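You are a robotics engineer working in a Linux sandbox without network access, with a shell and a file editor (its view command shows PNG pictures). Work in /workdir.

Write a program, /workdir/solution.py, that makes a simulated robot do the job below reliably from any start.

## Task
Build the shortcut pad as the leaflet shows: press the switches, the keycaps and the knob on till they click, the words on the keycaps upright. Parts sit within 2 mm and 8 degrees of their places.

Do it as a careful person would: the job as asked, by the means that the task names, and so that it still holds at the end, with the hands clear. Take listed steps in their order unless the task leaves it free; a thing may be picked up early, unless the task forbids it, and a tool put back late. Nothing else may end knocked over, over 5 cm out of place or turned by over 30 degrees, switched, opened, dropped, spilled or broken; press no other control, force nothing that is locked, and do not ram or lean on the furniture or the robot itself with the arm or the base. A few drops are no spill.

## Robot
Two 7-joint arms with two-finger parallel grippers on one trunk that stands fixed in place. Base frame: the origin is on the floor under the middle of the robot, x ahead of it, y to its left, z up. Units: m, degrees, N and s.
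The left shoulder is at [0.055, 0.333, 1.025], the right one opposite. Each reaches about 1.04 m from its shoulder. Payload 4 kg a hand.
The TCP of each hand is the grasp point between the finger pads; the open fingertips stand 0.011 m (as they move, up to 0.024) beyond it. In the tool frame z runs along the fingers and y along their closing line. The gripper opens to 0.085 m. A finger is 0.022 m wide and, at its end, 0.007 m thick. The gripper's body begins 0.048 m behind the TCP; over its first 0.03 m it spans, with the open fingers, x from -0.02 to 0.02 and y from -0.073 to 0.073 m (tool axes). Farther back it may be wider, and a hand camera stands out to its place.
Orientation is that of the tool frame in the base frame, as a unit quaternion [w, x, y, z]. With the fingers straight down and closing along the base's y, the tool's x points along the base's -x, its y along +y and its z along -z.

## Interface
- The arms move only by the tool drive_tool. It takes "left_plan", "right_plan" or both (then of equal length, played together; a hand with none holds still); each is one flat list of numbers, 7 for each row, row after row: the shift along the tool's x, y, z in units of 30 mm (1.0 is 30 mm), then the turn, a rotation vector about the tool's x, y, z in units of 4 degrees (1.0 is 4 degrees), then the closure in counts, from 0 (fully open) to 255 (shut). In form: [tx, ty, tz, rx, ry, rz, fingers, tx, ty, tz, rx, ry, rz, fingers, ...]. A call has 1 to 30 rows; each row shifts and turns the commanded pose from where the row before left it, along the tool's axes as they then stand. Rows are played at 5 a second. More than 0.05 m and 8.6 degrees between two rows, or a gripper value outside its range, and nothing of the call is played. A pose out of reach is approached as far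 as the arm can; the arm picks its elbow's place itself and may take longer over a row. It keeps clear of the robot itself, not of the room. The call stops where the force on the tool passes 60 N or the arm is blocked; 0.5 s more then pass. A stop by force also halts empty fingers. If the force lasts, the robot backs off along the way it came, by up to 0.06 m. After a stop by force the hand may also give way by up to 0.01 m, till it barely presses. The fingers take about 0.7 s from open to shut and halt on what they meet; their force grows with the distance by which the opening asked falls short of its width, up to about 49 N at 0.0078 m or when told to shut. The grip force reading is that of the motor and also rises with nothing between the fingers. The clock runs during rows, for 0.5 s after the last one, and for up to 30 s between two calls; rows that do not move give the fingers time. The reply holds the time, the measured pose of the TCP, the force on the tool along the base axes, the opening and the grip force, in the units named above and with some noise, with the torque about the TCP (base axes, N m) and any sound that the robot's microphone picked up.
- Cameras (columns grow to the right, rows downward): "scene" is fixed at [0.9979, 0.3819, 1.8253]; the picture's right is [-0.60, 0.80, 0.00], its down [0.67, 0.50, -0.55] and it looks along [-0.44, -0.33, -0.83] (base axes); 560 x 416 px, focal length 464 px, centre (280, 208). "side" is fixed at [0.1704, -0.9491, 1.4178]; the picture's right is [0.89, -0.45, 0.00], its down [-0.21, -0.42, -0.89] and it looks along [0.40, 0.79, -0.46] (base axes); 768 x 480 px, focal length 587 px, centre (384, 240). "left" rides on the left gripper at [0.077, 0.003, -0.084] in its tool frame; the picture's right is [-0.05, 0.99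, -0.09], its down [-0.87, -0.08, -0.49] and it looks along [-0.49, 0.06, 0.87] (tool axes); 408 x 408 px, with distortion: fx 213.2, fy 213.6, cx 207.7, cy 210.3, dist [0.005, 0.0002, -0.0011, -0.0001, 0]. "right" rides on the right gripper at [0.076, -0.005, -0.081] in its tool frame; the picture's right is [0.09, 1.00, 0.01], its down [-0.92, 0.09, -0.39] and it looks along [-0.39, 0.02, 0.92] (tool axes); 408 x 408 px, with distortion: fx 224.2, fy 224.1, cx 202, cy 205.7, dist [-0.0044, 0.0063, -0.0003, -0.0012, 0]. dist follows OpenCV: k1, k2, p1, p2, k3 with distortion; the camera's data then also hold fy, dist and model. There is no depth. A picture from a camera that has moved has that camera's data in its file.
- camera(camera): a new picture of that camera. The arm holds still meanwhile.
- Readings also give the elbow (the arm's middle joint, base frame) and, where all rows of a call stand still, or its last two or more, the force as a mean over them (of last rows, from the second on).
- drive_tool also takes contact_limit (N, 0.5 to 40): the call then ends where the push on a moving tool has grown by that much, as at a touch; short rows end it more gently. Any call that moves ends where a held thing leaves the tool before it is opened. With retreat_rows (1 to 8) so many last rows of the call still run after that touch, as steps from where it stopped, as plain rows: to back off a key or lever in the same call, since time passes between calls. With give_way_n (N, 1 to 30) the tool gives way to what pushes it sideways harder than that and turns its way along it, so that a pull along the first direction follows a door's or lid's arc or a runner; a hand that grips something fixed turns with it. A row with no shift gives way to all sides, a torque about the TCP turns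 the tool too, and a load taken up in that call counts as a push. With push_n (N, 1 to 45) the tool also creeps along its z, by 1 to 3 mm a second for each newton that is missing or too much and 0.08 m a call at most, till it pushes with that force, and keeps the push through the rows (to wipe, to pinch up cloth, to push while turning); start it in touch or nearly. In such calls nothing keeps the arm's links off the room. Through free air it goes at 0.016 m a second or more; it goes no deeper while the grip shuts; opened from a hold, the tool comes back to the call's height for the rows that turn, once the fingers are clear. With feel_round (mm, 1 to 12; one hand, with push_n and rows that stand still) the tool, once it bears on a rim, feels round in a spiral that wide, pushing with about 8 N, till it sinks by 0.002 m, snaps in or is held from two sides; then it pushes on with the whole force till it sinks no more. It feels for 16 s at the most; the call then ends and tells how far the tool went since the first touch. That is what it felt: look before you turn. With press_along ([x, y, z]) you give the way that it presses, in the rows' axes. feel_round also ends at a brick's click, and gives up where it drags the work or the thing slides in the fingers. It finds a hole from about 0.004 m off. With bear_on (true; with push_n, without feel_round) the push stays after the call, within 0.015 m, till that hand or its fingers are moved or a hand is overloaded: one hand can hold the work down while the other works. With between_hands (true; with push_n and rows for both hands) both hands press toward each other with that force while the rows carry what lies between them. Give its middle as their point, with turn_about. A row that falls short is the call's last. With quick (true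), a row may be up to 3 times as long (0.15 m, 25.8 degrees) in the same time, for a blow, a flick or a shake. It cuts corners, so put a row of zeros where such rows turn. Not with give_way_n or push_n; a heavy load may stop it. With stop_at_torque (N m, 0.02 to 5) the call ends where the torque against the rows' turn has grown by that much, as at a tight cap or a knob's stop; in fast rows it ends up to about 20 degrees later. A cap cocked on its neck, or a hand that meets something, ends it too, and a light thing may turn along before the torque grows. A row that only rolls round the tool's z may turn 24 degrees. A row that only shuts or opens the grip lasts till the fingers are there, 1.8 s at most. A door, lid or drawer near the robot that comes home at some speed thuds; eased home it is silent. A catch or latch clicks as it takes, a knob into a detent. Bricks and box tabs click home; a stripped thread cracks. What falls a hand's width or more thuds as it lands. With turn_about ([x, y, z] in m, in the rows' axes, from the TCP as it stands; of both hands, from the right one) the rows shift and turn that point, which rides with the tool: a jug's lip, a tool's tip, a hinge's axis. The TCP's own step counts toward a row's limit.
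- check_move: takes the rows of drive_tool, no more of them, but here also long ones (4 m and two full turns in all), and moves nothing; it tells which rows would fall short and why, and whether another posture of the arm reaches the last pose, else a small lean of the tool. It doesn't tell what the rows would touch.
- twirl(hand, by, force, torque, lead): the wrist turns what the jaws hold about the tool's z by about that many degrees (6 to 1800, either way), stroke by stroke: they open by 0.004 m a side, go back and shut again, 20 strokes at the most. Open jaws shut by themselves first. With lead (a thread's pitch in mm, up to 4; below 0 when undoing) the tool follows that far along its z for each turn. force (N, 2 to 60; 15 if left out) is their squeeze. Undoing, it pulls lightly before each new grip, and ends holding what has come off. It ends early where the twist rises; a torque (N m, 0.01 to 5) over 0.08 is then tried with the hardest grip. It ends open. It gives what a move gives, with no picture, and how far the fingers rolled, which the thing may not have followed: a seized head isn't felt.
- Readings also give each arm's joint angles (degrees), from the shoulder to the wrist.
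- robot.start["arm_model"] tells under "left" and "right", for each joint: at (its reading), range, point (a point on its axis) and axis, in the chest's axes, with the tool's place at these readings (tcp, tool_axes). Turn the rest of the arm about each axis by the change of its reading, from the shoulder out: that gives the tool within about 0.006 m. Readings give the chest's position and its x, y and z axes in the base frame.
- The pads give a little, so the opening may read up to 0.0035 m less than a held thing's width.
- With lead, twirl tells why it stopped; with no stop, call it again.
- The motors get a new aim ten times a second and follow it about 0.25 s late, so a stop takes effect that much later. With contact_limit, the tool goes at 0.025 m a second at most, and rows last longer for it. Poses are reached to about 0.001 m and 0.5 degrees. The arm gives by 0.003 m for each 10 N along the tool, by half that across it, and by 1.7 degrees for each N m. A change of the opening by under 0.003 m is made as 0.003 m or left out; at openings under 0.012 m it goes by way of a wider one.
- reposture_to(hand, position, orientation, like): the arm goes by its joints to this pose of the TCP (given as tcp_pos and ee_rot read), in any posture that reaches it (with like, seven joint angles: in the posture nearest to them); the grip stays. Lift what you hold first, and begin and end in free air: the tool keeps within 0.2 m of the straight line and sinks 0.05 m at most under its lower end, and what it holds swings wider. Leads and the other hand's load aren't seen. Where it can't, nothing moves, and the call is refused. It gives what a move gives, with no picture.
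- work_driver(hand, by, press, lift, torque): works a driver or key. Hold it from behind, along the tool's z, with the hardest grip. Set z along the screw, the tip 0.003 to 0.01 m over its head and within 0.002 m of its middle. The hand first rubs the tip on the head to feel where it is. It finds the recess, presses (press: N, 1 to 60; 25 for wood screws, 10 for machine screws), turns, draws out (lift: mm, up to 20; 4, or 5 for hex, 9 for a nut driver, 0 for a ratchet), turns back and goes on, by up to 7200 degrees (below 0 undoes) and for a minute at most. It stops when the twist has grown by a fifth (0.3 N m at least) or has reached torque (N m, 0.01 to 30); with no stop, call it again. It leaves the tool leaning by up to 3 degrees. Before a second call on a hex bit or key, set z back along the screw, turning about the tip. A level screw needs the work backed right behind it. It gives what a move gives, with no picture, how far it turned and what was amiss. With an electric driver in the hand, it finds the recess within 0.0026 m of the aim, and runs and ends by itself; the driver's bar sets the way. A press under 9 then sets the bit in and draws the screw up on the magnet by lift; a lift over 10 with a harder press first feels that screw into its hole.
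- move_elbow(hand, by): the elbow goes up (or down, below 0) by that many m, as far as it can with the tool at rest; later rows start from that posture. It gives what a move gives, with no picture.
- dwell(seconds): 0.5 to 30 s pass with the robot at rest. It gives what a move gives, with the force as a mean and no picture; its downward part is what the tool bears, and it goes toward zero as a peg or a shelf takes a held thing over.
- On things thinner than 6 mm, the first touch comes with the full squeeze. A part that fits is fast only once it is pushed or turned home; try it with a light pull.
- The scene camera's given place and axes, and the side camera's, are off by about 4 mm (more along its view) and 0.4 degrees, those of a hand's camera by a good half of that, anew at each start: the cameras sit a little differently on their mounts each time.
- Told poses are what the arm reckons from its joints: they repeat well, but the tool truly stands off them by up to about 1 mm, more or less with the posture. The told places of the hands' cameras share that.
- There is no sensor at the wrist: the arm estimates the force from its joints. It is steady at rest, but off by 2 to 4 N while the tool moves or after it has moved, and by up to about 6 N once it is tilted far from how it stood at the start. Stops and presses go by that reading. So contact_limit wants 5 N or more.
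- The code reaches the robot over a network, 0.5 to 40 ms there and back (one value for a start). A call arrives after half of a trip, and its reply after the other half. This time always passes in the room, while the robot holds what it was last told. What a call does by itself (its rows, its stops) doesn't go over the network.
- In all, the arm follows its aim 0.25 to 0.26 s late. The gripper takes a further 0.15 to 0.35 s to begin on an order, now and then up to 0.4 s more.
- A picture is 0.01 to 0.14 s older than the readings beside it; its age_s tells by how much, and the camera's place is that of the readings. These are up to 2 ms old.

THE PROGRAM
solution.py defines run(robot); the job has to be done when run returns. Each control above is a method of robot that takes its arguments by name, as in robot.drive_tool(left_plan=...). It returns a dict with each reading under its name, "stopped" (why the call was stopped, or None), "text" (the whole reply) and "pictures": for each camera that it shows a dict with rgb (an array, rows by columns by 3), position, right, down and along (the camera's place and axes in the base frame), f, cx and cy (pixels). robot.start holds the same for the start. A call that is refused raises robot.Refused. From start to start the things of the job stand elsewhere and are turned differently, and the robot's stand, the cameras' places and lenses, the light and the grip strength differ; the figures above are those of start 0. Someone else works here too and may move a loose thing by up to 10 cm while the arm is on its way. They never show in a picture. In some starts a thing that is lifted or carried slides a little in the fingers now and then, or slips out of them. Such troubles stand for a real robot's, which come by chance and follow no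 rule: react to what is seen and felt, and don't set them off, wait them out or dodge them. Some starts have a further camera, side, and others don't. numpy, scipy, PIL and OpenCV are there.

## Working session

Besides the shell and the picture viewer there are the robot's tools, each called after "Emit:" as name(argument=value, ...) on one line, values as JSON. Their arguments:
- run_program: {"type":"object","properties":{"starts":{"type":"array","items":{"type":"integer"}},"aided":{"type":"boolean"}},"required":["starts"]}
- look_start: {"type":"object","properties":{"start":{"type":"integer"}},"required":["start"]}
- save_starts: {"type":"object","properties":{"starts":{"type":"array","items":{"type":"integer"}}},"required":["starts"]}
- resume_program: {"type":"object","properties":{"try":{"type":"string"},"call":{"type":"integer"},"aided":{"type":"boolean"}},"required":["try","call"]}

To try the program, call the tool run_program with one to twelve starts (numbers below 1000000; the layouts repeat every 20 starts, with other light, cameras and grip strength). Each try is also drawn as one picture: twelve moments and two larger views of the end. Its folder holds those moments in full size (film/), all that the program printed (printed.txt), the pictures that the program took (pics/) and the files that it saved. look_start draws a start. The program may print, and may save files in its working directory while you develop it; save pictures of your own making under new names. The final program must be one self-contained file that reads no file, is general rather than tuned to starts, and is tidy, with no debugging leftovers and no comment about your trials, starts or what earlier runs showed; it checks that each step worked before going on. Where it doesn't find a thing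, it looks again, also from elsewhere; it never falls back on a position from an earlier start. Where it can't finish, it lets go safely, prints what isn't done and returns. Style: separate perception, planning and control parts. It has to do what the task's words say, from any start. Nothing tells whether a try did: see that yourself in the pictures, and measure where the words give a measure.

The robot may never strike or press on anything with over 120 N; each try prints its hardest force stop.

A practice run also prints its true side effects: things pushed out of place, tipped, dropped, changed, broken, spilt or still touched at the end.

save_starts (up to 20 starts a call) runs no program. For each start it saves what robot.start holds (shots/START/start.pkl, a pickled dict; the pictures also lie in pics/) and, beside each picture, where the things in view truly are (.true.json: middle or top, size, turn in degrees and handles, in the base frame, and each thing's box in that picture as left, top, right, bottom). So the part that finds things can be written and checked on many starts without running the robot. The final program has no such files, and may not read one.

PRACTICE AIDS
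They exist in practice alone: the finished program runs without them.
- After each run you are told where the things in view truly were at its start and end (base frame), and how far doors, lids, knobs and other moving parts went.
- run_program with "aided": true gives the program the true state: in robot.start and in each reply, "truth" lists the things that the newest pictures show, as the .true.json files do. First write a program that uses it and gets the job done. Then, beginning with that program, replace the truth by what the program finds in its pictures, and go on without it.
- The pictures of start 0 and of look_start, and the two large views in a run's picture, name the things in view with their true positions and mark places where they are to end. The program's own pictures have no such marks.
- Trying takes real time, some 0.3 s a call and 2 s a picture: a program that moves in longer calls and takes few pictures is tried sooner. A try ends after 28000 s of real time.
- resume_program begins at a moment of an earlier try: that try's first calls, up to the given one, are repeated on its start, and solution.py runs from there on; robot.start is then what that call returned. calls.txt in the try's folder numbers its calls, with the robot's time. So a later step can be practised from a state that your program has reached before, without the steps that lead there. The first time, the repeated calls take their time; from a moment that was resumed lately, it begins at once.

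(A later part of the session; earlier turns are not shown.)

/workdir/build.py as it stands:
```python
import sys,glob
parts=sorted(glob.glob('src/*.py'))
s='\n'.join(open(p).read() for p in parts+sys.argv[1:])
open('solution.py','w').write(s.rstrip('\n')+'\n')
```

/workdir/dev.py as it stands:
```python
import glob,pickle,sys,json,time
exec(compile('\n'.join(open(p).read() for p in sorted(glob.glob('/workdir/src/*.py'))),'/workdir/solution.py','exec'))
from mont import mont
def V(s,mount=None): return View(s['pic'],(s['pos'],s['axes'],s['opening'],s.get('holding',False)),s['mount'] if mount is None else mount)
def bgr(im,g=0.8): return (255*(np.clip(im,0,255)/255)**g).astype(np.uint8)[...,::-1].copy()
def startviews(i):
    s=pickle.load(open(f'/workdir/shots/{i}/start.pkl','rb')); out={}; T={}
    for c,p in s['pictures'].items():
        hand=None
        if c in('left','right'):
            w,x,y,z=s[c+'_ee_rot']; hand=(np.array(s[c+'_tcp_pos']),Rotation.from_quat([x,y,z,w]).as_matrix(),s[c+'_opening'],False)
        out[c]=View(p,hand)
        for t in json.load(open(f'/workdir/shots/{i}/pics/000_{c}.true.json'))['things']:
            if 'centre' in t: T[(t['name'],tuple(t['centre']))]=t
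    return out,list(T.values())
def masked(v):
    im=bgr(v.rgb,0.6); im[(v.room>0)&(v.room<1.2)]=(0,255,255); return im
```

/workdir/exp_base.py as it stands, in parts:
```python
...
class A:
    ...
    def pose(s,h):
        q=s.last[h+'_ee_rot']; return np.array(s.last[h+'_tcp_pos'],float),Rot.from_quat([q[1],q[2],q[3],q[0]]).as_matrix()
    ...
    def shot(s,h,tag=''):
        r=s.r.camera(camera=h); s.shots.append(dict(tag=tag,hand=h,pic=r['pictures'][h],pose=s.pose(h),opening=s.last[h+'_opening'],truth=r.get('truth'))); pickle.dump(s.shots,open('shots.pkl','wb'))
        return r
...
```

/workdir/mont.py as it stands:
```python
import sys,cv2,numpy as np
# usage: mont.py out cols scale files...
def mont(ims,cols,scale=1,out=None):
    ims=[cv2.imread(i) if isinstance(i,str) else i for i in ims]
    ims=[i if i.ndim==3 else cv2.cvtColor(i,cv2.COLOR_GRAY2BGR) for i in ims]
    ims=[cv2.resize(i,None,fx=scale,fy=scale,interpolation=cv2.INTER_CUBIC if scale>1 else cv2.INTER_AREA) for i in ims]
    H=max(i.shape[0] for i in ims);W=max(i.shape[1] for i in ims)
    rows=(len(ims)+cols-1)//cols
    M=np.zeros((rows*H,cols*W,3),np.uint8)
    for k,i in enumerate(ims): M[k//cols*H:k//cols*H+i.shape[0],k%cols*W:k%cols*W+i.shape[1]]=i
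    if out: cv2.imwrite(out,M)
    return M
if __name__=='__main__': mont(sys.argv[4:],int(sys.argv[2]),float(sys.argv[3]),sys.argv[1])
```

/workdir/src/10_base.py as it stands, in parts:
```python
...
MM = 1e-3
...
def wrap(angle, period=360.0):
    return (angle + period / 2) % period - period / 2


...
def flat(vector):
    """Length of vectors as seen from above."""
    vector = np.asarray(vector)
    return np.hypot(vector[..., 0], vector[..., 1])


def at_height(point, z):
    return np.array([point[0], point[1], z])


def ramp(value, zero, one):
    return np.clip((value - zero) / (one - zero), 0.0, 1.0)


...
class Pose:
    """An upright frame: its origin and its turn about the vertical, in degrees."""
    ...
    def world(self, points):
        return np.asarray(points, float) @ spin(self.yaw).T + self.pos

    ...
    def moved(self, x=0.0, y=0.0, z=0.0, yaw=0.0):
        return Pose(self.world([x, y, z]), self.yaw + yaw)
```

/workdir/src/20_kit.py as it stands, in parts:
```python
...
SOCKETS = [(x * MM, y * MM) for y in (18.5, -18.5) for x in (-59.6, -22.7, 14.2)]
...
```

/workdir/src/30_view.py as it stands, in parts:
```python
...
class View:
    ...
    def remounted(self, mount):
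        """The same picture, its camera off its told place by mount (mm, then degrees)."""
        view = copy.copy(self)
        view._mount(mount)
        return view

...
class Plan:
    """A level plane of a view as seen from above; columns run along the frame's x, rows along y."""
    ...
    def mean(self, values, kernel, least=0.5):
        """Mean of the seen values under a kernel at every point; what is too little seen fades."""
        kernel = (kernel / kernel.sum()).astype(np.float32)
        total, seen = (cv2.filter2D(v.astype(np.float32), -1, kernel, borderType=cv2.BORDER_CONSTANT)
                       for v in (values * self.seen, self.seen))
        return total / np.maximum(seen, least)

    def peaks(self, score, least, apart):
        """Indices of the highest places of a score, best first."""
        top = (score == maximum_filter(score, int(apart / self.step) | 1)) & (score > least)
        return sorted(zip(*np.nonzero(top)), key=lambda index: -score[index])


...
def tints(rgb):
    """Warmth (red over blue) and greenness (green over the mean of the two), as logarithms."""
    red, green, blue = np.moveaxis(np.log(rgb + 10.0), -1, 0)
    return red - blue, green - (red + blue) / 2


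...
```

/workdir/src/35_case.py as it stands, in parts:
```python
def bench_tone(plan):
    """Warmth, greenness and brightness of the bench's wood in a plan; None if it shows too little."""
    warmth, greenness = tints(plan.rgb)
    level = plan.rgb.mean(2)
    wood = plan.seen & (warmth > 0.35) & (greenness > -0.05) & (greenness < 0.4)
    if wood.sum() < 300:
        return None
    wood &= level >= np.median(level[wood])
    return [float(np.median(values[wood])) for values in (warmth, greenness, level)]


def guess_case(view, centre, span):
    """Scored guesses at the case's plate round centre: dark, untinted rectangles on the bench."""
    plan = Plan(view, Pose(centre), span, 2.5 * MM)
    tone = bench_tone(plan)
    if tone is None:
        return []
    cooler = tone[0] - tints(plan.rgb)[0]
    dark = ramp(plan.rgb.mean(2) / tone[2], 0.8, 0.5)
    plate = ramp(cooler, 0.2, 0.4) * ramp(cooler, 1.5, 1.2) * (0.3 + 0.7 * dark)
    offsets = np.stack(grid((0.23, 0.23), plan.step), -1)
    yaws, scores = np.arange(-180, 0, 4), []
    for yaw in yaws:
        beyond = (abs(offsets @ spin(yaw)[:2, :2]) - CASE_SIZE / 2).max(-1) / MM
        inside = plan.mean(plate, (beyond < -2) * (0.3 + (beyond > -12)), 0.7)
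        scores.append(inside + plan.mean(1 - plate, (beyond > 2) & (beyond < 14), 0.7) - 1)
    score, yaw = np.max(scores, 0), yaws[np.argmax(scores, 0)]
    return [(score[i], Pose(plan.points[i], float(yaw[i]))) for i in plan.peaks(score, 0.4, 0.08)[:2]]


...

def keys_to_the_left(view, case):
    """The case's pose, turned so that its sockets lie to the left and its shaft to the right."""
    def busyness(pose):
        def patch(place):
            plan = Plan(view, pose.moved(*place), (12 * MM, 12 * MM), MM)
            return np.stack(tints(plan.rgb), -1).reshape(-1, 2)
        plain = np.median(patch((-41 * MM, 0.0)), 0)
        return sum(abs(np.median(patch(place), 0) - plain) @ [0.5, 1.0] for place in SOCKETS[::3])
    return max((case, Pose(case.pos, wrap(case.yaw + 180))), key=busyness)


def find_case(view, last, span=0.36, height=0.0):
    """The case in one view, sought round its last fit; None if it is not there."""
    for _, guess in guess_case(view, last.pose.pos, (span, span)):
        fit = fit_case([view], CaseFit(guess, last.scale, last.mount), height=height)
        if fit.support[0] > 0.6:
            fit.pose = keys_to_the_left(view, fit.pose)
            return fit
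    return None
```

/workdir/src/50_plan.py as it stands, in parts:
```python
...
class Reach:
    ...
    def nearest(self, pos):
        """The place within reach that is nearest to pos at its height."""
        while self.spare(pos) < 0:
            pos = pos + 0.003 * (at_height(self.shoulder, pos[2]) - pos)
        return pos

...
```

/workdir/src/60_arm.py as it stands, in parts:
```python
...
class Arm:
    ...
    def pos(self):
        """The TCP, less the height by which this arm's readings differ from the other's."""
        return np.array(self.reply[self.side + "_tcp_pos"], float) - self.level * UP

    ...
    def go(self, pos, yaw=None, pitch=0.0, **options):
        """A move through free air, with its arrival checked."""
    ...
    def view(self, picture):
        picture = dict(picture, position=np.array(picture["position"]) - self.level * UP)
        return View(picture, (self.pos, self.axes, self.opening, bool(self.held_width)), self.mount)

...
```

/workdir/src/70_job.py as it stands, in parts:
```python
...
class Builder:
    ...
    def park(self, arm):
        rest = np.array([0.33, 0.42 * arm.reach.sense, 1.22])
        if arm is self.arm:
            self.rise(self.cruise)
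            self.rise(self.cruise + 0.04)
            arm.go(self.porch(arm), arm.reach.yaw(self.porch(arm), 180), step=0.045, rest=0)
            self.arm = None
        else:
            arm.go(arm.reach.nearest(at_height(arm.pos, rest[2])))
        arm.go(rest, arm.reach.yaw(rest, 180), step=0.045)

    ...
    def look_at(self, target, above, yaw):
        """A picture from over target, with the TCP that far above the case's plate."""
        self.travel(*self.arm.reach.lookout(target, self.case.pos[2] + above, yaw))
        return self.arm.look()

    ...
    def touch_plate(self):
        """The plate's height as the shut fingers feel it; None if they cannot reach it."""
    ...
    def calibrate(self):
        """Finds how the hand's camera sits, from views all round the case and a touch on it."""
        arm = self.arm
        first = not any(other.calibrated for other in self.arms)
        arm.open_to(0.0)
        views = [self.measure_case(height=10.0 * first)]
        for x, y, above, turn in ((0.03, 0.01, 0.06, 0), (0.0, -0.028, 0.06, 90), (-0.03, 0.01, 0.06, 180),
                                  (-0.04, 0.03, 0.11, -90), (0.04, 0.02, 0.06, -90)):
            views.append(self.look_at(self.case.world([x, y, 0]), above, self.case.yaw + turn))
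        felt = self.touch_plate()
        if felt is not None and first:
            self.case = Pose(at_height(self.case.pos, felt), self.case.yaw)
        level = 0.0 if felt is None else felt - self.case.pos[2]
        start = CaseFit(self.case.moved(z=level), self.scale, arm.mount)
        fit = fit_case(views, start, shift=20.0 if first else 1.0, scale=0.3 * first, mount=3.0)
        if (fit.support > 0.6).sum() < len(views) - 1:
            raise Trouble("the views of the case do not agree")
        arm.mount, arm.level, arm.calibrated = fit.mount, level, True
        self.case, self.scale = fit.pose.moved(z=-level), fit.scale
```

```bash
cd /workdir && for s in 5 12; do grep -v '^$' runs/014_start$s/printed.txt | cut -c1-260; done; ls runs/014_start5 | head -20
```

```text
Pose(pos=array([0.68240112, 0.15177546, 0.87651952]), yaw=np.float64(-81.33647788959044)) left
  fit_case #6 [679.93, 149.55, 876.2, -81.17, 100.0, -2.0, 1.71, -0.11, -0.17, 0.11, -0.13] [0.98 0.9  0.99 0.84 0.93 0.9 ]
left level 0.0
  fit_case #24 [680.06, 150.43, 876.2, -81.53, 100.0, 0.0, 0.0, 0.0, 0.0, 0.0, 0.0] [0.73]
  fit_case #29 [680.39, 149.81, 876.2, -81.35, 100.0, -0.15, 1.31, -1.83, 0.35, 0.18, -0.18] [0.91 0.98 0.   0.   0.86 0.69]
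  TROUBLE #29 the views of the case do not agree
  fit_case #30 [680.06, 149.73, 876.2, -81.56, 100.0, 0.0, 0.0, 0.0, 0.0, 0.0, 0.0] [0.78]
  fit_case #35 [680.5, 149.79, 876.2, -81.38, 100.0, 0.12, 1.44, -2.05, 0.34, 0.09, -0.13] [0.97 1.   0.   0.   0.84 0.77]
  TROUBLE #35 the views of the case do not agree
right level 0.0
  TROUBLE #39 the right hand did not get to [ 0.657 -0.146  0.91 ]
Traceback (most recent call last):
  File "solution.py", line 669, in run
    try: main(robot)
         ~~~~^^^^^^^
  File "solution.py", line 692, in main
    b.travel(q,arm.reach.unwound(p,y)); TAG.update(what='over'); arm.look()
    ~~~~~~~~^^^^^^^^^^^^^^^^^^^^^^^^^^
  File "solution.py", line 524, in travel
    arm.go(pos, yaw, pitch, rest=2)
    ~~~~~~^^^^^^^^^^^^^^^^^^^^^^^^^
  File "solution.py", line 458, in go
    raise Trouble(f"the {self.side} hand did not get to {np.round(pos, 3)}")
<run_path>.Trouble: the right hand did not get to [ 0.657 -0.146  0.91 ]
     >> t1 ['left hand out of reach, approached as far as the arm can: row 2 (row 2: joint 6 at its end (1 is at the shoulder); short by 0.004 m and 0.0 degrees)']
     >> t3 ['left hand out of reach, approached as far as the arm can: row 1 (row 1: joint 6 at its end (1 is at the shoulder); short by 0.003 m and 1.0 degrees)']
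Pose(pos=array([ 0.56974113, -0.24239451,  0.88635162]), yaw=np.float64(-130.59867673999466)) right
  fit_case #1 [569.9, -242.02, 886.42, -130.46, 100.0, 0.0, 0.0, 0.0, 0.0, 0.0, 0.0] [0.85]
  fit_case #6 [570.54, -242.26, 887.2, -130.38, 100.08, 0.22, -0.15, -1.23, 0.19, 0.08, -0.21] [0.85 0.97 0.86 0.81 0.93 0.88]
right level 0.0
  fit_case #19 [571.33, -242.18, 887.2, -130.29, 100.08, -3.3, -2.39, -0.07, 0.13, 0.07, -0.2] [0.96 0.   0.   1.   0.88 0.97]
  TROUBLE #19 the views of the case do not agree
  fit_case #25 [571.28, -242.37, 887.2, -130.47, 100.08, -3.37, -2.27, -0.23, 0.19, 0.02, -0.08] [0.98 0.   0.   1.   0.88 0.87]
  TROUBLE #25 the views of the case do not agree
left level 0.0
calls.txt
film
film.png
pics
printed.txt
shot000.pkl
shot001.pkl
shot002.pkl
shot003.pkl
shot004.pkl
shot005.pkl
shot006.pkl
shot007.pkl
shot008.pkl
shot009.pkl
shot010.pkl
shot011.pkl
shot012.pkl
shot013.pkl
shot014.pkl
```

View /workdir/runs/014_start5/film.png

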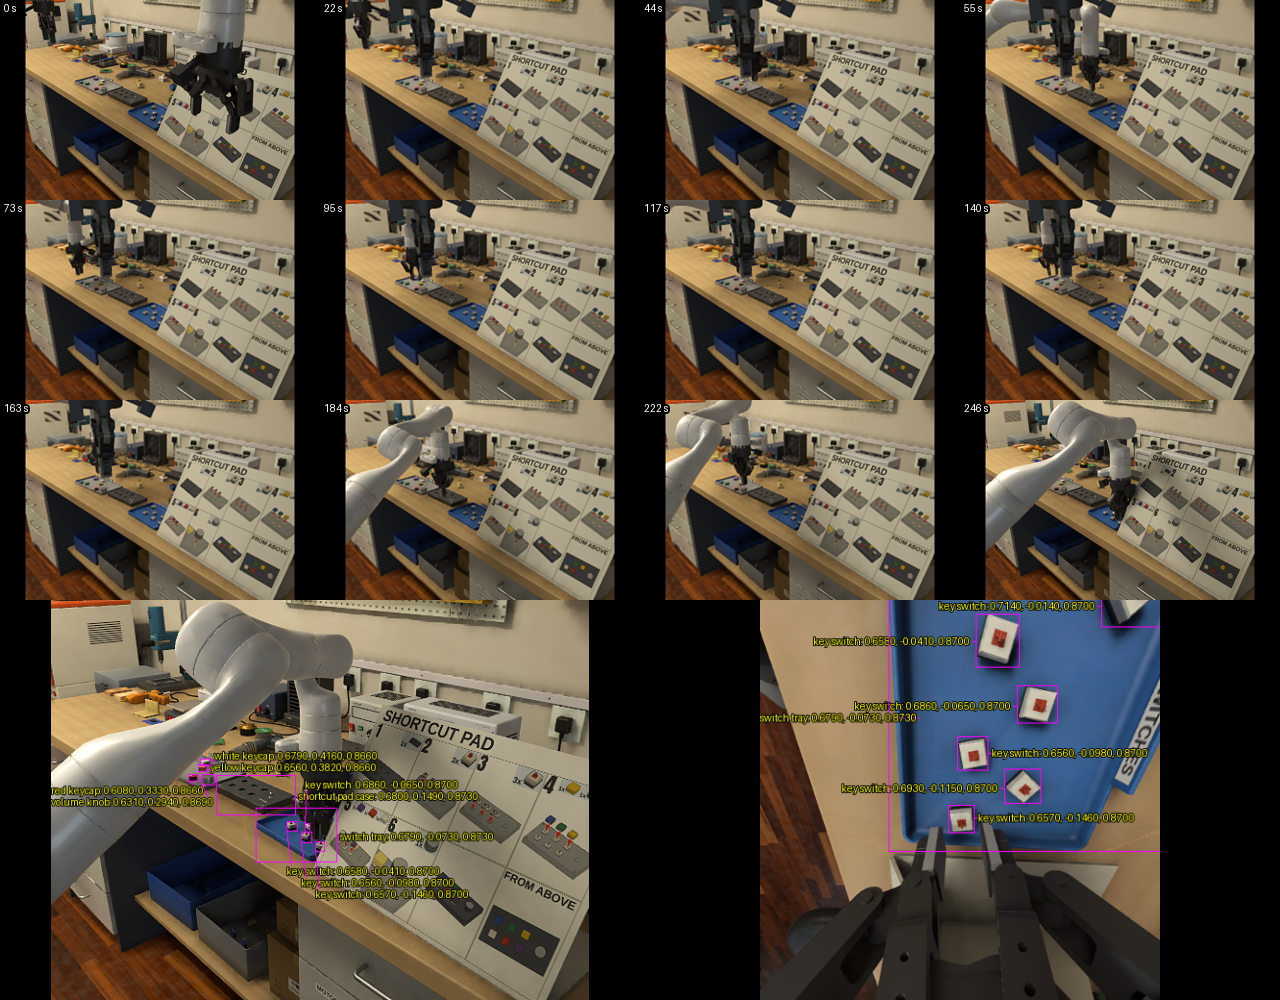

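```bash
cd /workdir
cat >> dev.py <<'E'
def load(run):
    out=[]
    for f in sorted(glob.glob(f'/workdir/runs/{run}/shot[0-9]*.pkl')):
        s=pickle.load(open(f,'rb')); s['pic']['rgb']=cv2.imdecode(s['pic']['rgb'],1); s['file']=f; out.append(s)
    return out
E
python3 - <<'E'
from dev import *
ims=[]
for r in('014_start5','014_start12'):
    S=load(r); ims+=[s['pic']['rgb'][...,::-1].copy() for s in S if s.get('what')=='survey' or s['tag']=='discover_case']+[[s for s in S if s.get('what')=='nadir' and s['side']=='right'][0]['pic']['rgb'][...,::-1].copy()]
mont(ims,4,1,'pics/m.png')
E
```

```text
(no output)
```

View /workdir/pics/m.png

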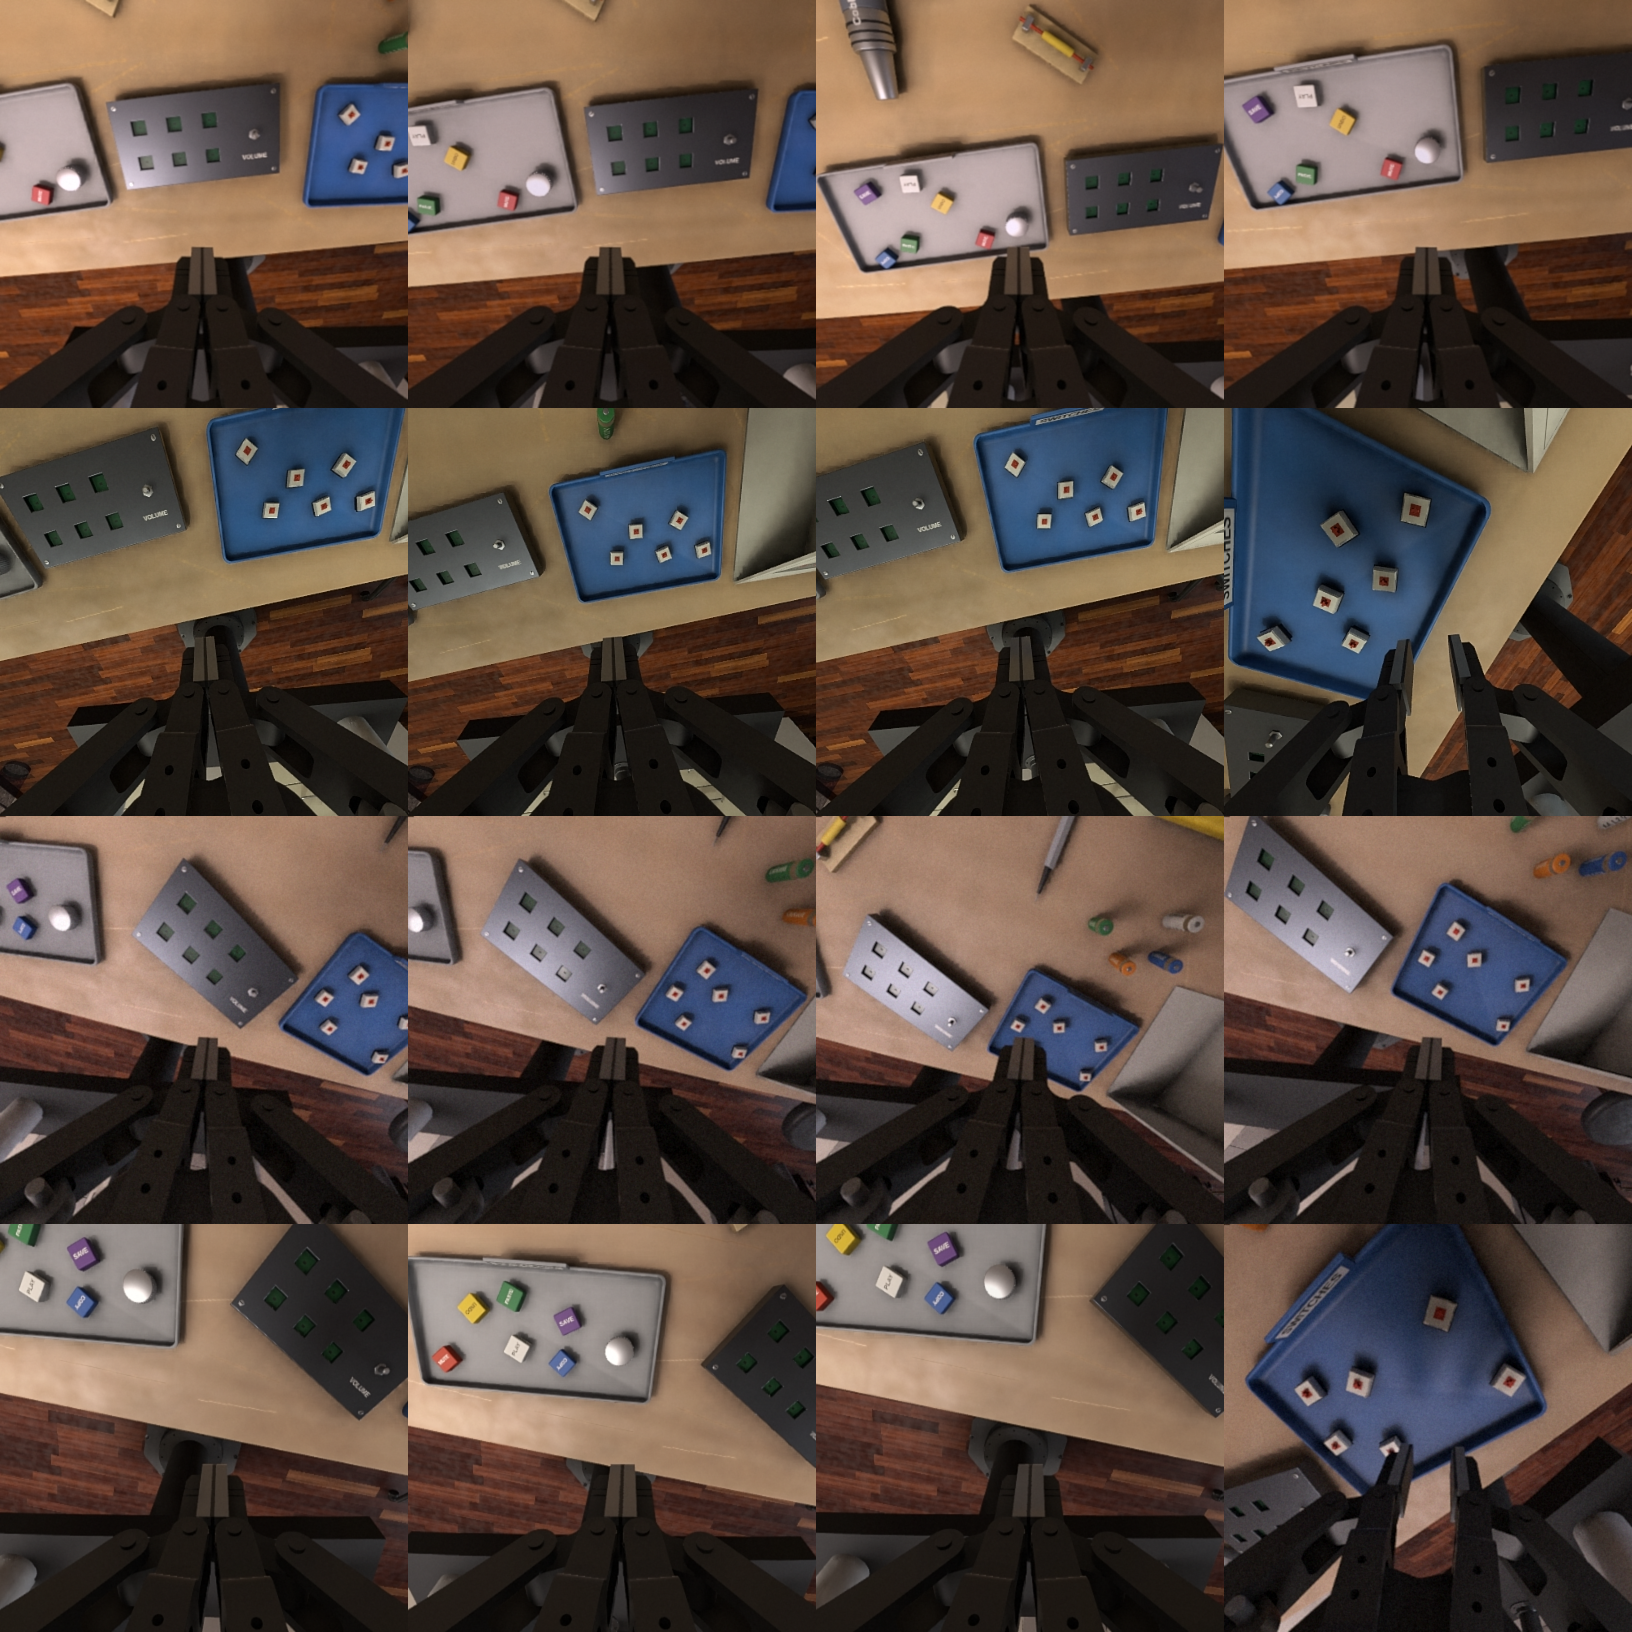

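```bash
cd /workdir && ls runs/014_start5/film; tail -12 runs/014_start5/calls.txt; python3 - <<'E'
from dev import *
fs=sorted(glob.glob('runs/014_start5/film/*'))
a=cv2.imread(fs[0]); b=cv2.imread(fs[11]); print(a.shape)
h,w=a.shape[:2]
mont([a[:int(h*.75),int(w*.5):int(w*.95)],b[:int(h*.75),int(w*.35):int(w*.8)]],2,2.5,'pics/m.png')
E
```

```text
00_0s.png
01_22s.png
02_44s.png
03_55s.png
04_73s.png
05_95s.png
06_117s.png
07_140s.png
08_163s.png
09_184s.png
10_222s.png
11_246s.png
133 229.7 s drive_tool
134 232.2 s drive_tool
135 233.3 s drive_tool
136 233.3 s camera
137 234.2 s drive_tool
138 239.7 s drive_tool
139 241.0 s drive_tool
140 241.9 s drive_tool
141 243.0 s drive_tool
142 243.9 s drive_tool
143 245.0 s drive_tool
144 245.9 s drive_tool
(400, 640, 3)
```

View /workdir/pics/m.png

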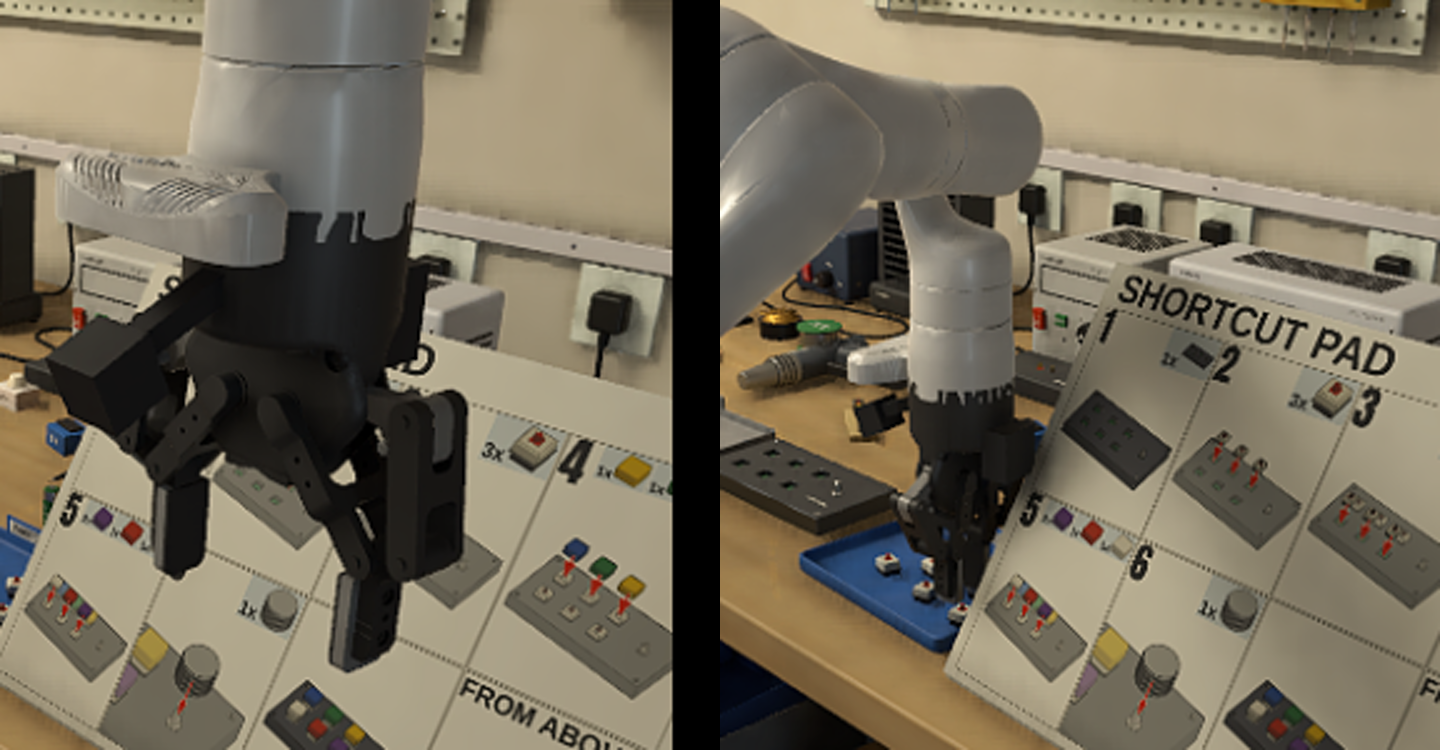

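```bash
cd /workdir
python3 - <<'E'
s=open('src/35_case.py').read()
a=s.index('def bench_tone'); b=s.index('def guess_case')
s=s[:a]+'''def bench_tone(plan):
    """Warmth, greenness and brightness of the bench's wood: the warmer part of what is bright."""
    warmth, greenness = tints(plan.rgb)
    level = plan.rgb.mean(2)
    if plan.seen.sum() < 300:
        return None
    wood = plan.seen & (level >= np.percentile(level[plan.seen], 60))
    wood &= warmth >= np.percentile(warmth[wood], 60)
    return [float(np.median(values[wood])) for values in (warmth, greenness, level)]


'''+s[b:]
s=s.replace("plate = ramp(cooler, 0.2, 0.4) * ramp(cooler, 1.5, 1.2) * (0.3 + 0.7 * dark)","plate = ramp(cooler, 0.2, 0.35) * ramp(cooler - tone[0], 0.7, 0.45) * (0.4 + 0.6 * dark)")
s=s.replace("plan.peaks(score, 0.4, 0.08)[:2]","plan.peaks(score, 0.25, 0.08)[:3]")
a=s.index('def keys_to_the_left'); b=s.index('def find_case')
s=s[:a]+'''def keys_to_the_left(views, case):
    """The case's pose, turned so that its sockets lie to the left and its shaft to the right."""
    def busyness(pose):
        spreads = []
        for place in SOCKETS[::3]:
            plans = [Plan(view, pose.moved(*place), (22 * MM, 22 * MM), MM) for view in views]
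            spreads.append(np.median([np.log(plan.rgb + 10).std((0, 1)).sum()
                                      for plan in plans if plan.seen.all()] or [0.0]))
        return min(spreads)
    return max((case, Pose(case.pos, wrap(case.yaw + 180))), key=busyness)


'''+s[b:]
s=s.replace("            fit.pose = keys_to_the_left(view, fit.pose)\n","            fit.pose.yaw = last.pose.yaw + wrap(fit.pose.yaw - last.pose.yaw, 180)\n")
open('src/35_case.py','w').write(s)
s=open('src/70_job.py').read()
s=s.replace("arm.go(arm.reach.nearest(at_height(arm.pos, rest[2])))","arm.go(np.array([rest[0], arm.pos[1], rest[2]]), rest=0)").replace("0.42 * arm.reach.sense, 1.22]","0.42 * arm.reach.sense, 1.2]")
s=s.replace('''        felt = self.touch_plate()
''','''        felt = self.touch_plate()
        views.append(self.look_at(self.case.world([0.04, 0.02, 0]), 0.06, self.case.yaw - 90))
''').replace('''((0.03, 0.01, 0.06, 0), (0.0, -0.028, 0.06, 90), (-0.03, 0.01, 0.06, 180),
                                  (-0.04, 0.03, 0.11, -90), (0.04, 0.02, 0.06, -90)):''','''((0.03, 0.01, 0.06, 0), (0.0, -0.028, 0.06, 90),
                                  (-0.03, 0.01, 0.06, 180), (-0.04, 0.03, 0.11, -90)):''')
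s=s.replace("if (fit.support > 0.6).sum() < len(views) - 1:","if min(fit.support[[0, -1]]) < 0.6:")
s=s.replace("        self.case, self.scale = fit.pose.moved(z=-level), fit.scale","        self.case, self.scale = fit.pose.moved(z=-level), fit.scale\n        if first:\n            self.case = keys_to_the_left([view.remounted(fit.mount) for view in views], self.case)")
open('src/70_job.py','w').write(s)
s=open('e5.py').read()
s=s.replace("[:2]\n","[3:5]\n")
open('e5.py','w').write(s)
E
python3 build.py dbg.py e5.py && python3 - <<'E'
from dev import *
for i in range(20):
    vs,T=startviews(i); c=[t for t in T if t['name']=='shortcut pad case'][0]
    g=sorted([g for k in('left','right') for g in guess_case(vs[k],np.array([0.6,0,0.885]),(0.6,1.0))],key=lambda g:-g[0])
    print(i,[(round(float(s),2),int(flat(p.pos-c['centre'])/MM)) for s,p in g[:4]])
E
```

```text
0 [(0.91, 11), (0.88, 13), (0.47, 183), (0.42, 329)]
1 [(0.97, 24), (0.92, 27), (0.47, 232), (0.36, 339)]
2 [(0.99, 12), (0.79, 21), (0.41, 196), (0.35, 338)]
3 [(0.95, 10), (0.78, 16), (0.44, 309), (0.31, 439)]
4 [(0.91, 6), (0.9, 6), (0.38, 433), (0.37, 373)]
5 [(0.97, 15), (0.39, 260), (0.29, 402)]
6 [(0.97, 10), (0.91, 13), (0.56, 228), (0.52, 472)]
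7 [(0.98, 2), (0.91, 10), (0.36, 214), (0.27, 364)]
8 [(0.97, 5), (0.91, 0), (0.43, 309), (0.37, 210)]
9 [(0.92, 16), (0.75, 19), (0.35, 354), (0.33, 318)]
10 [(0.92, 13), (0.86, 14), (0.37, 274), (0.33, 286)]
11 [(0.98, 4), (0.74, 10), (0.39, 513), (0.39, 254)]
12 [(0.96, 3), (0.88, 2), (0.28, 223), (0.27, 201)]
13 [(0.88, 10), (0.71, 17), (0.42, 85), (0.42, 157)]
14 [(0.97, 4), (0.94, 2), (0.45, 368), (0.33, 158)]
15 [(0.94, 11), (0.79, 5), (0.36, 375), (0.33, 230)]
16 [(0.93, 10), (0.49, 462), (0.45, 252), (0.45, 362)]
17 [(0.85, 16), (0.84, 29), (0.32, 316), (0.31, 297)]
18 [(0.92, 12), (0.8, 19), (0.5, 447), (0.4, 502)]
19 [(0.95, 7), (0.87, 16), (0.38, 239), (0.35, 411)]
```

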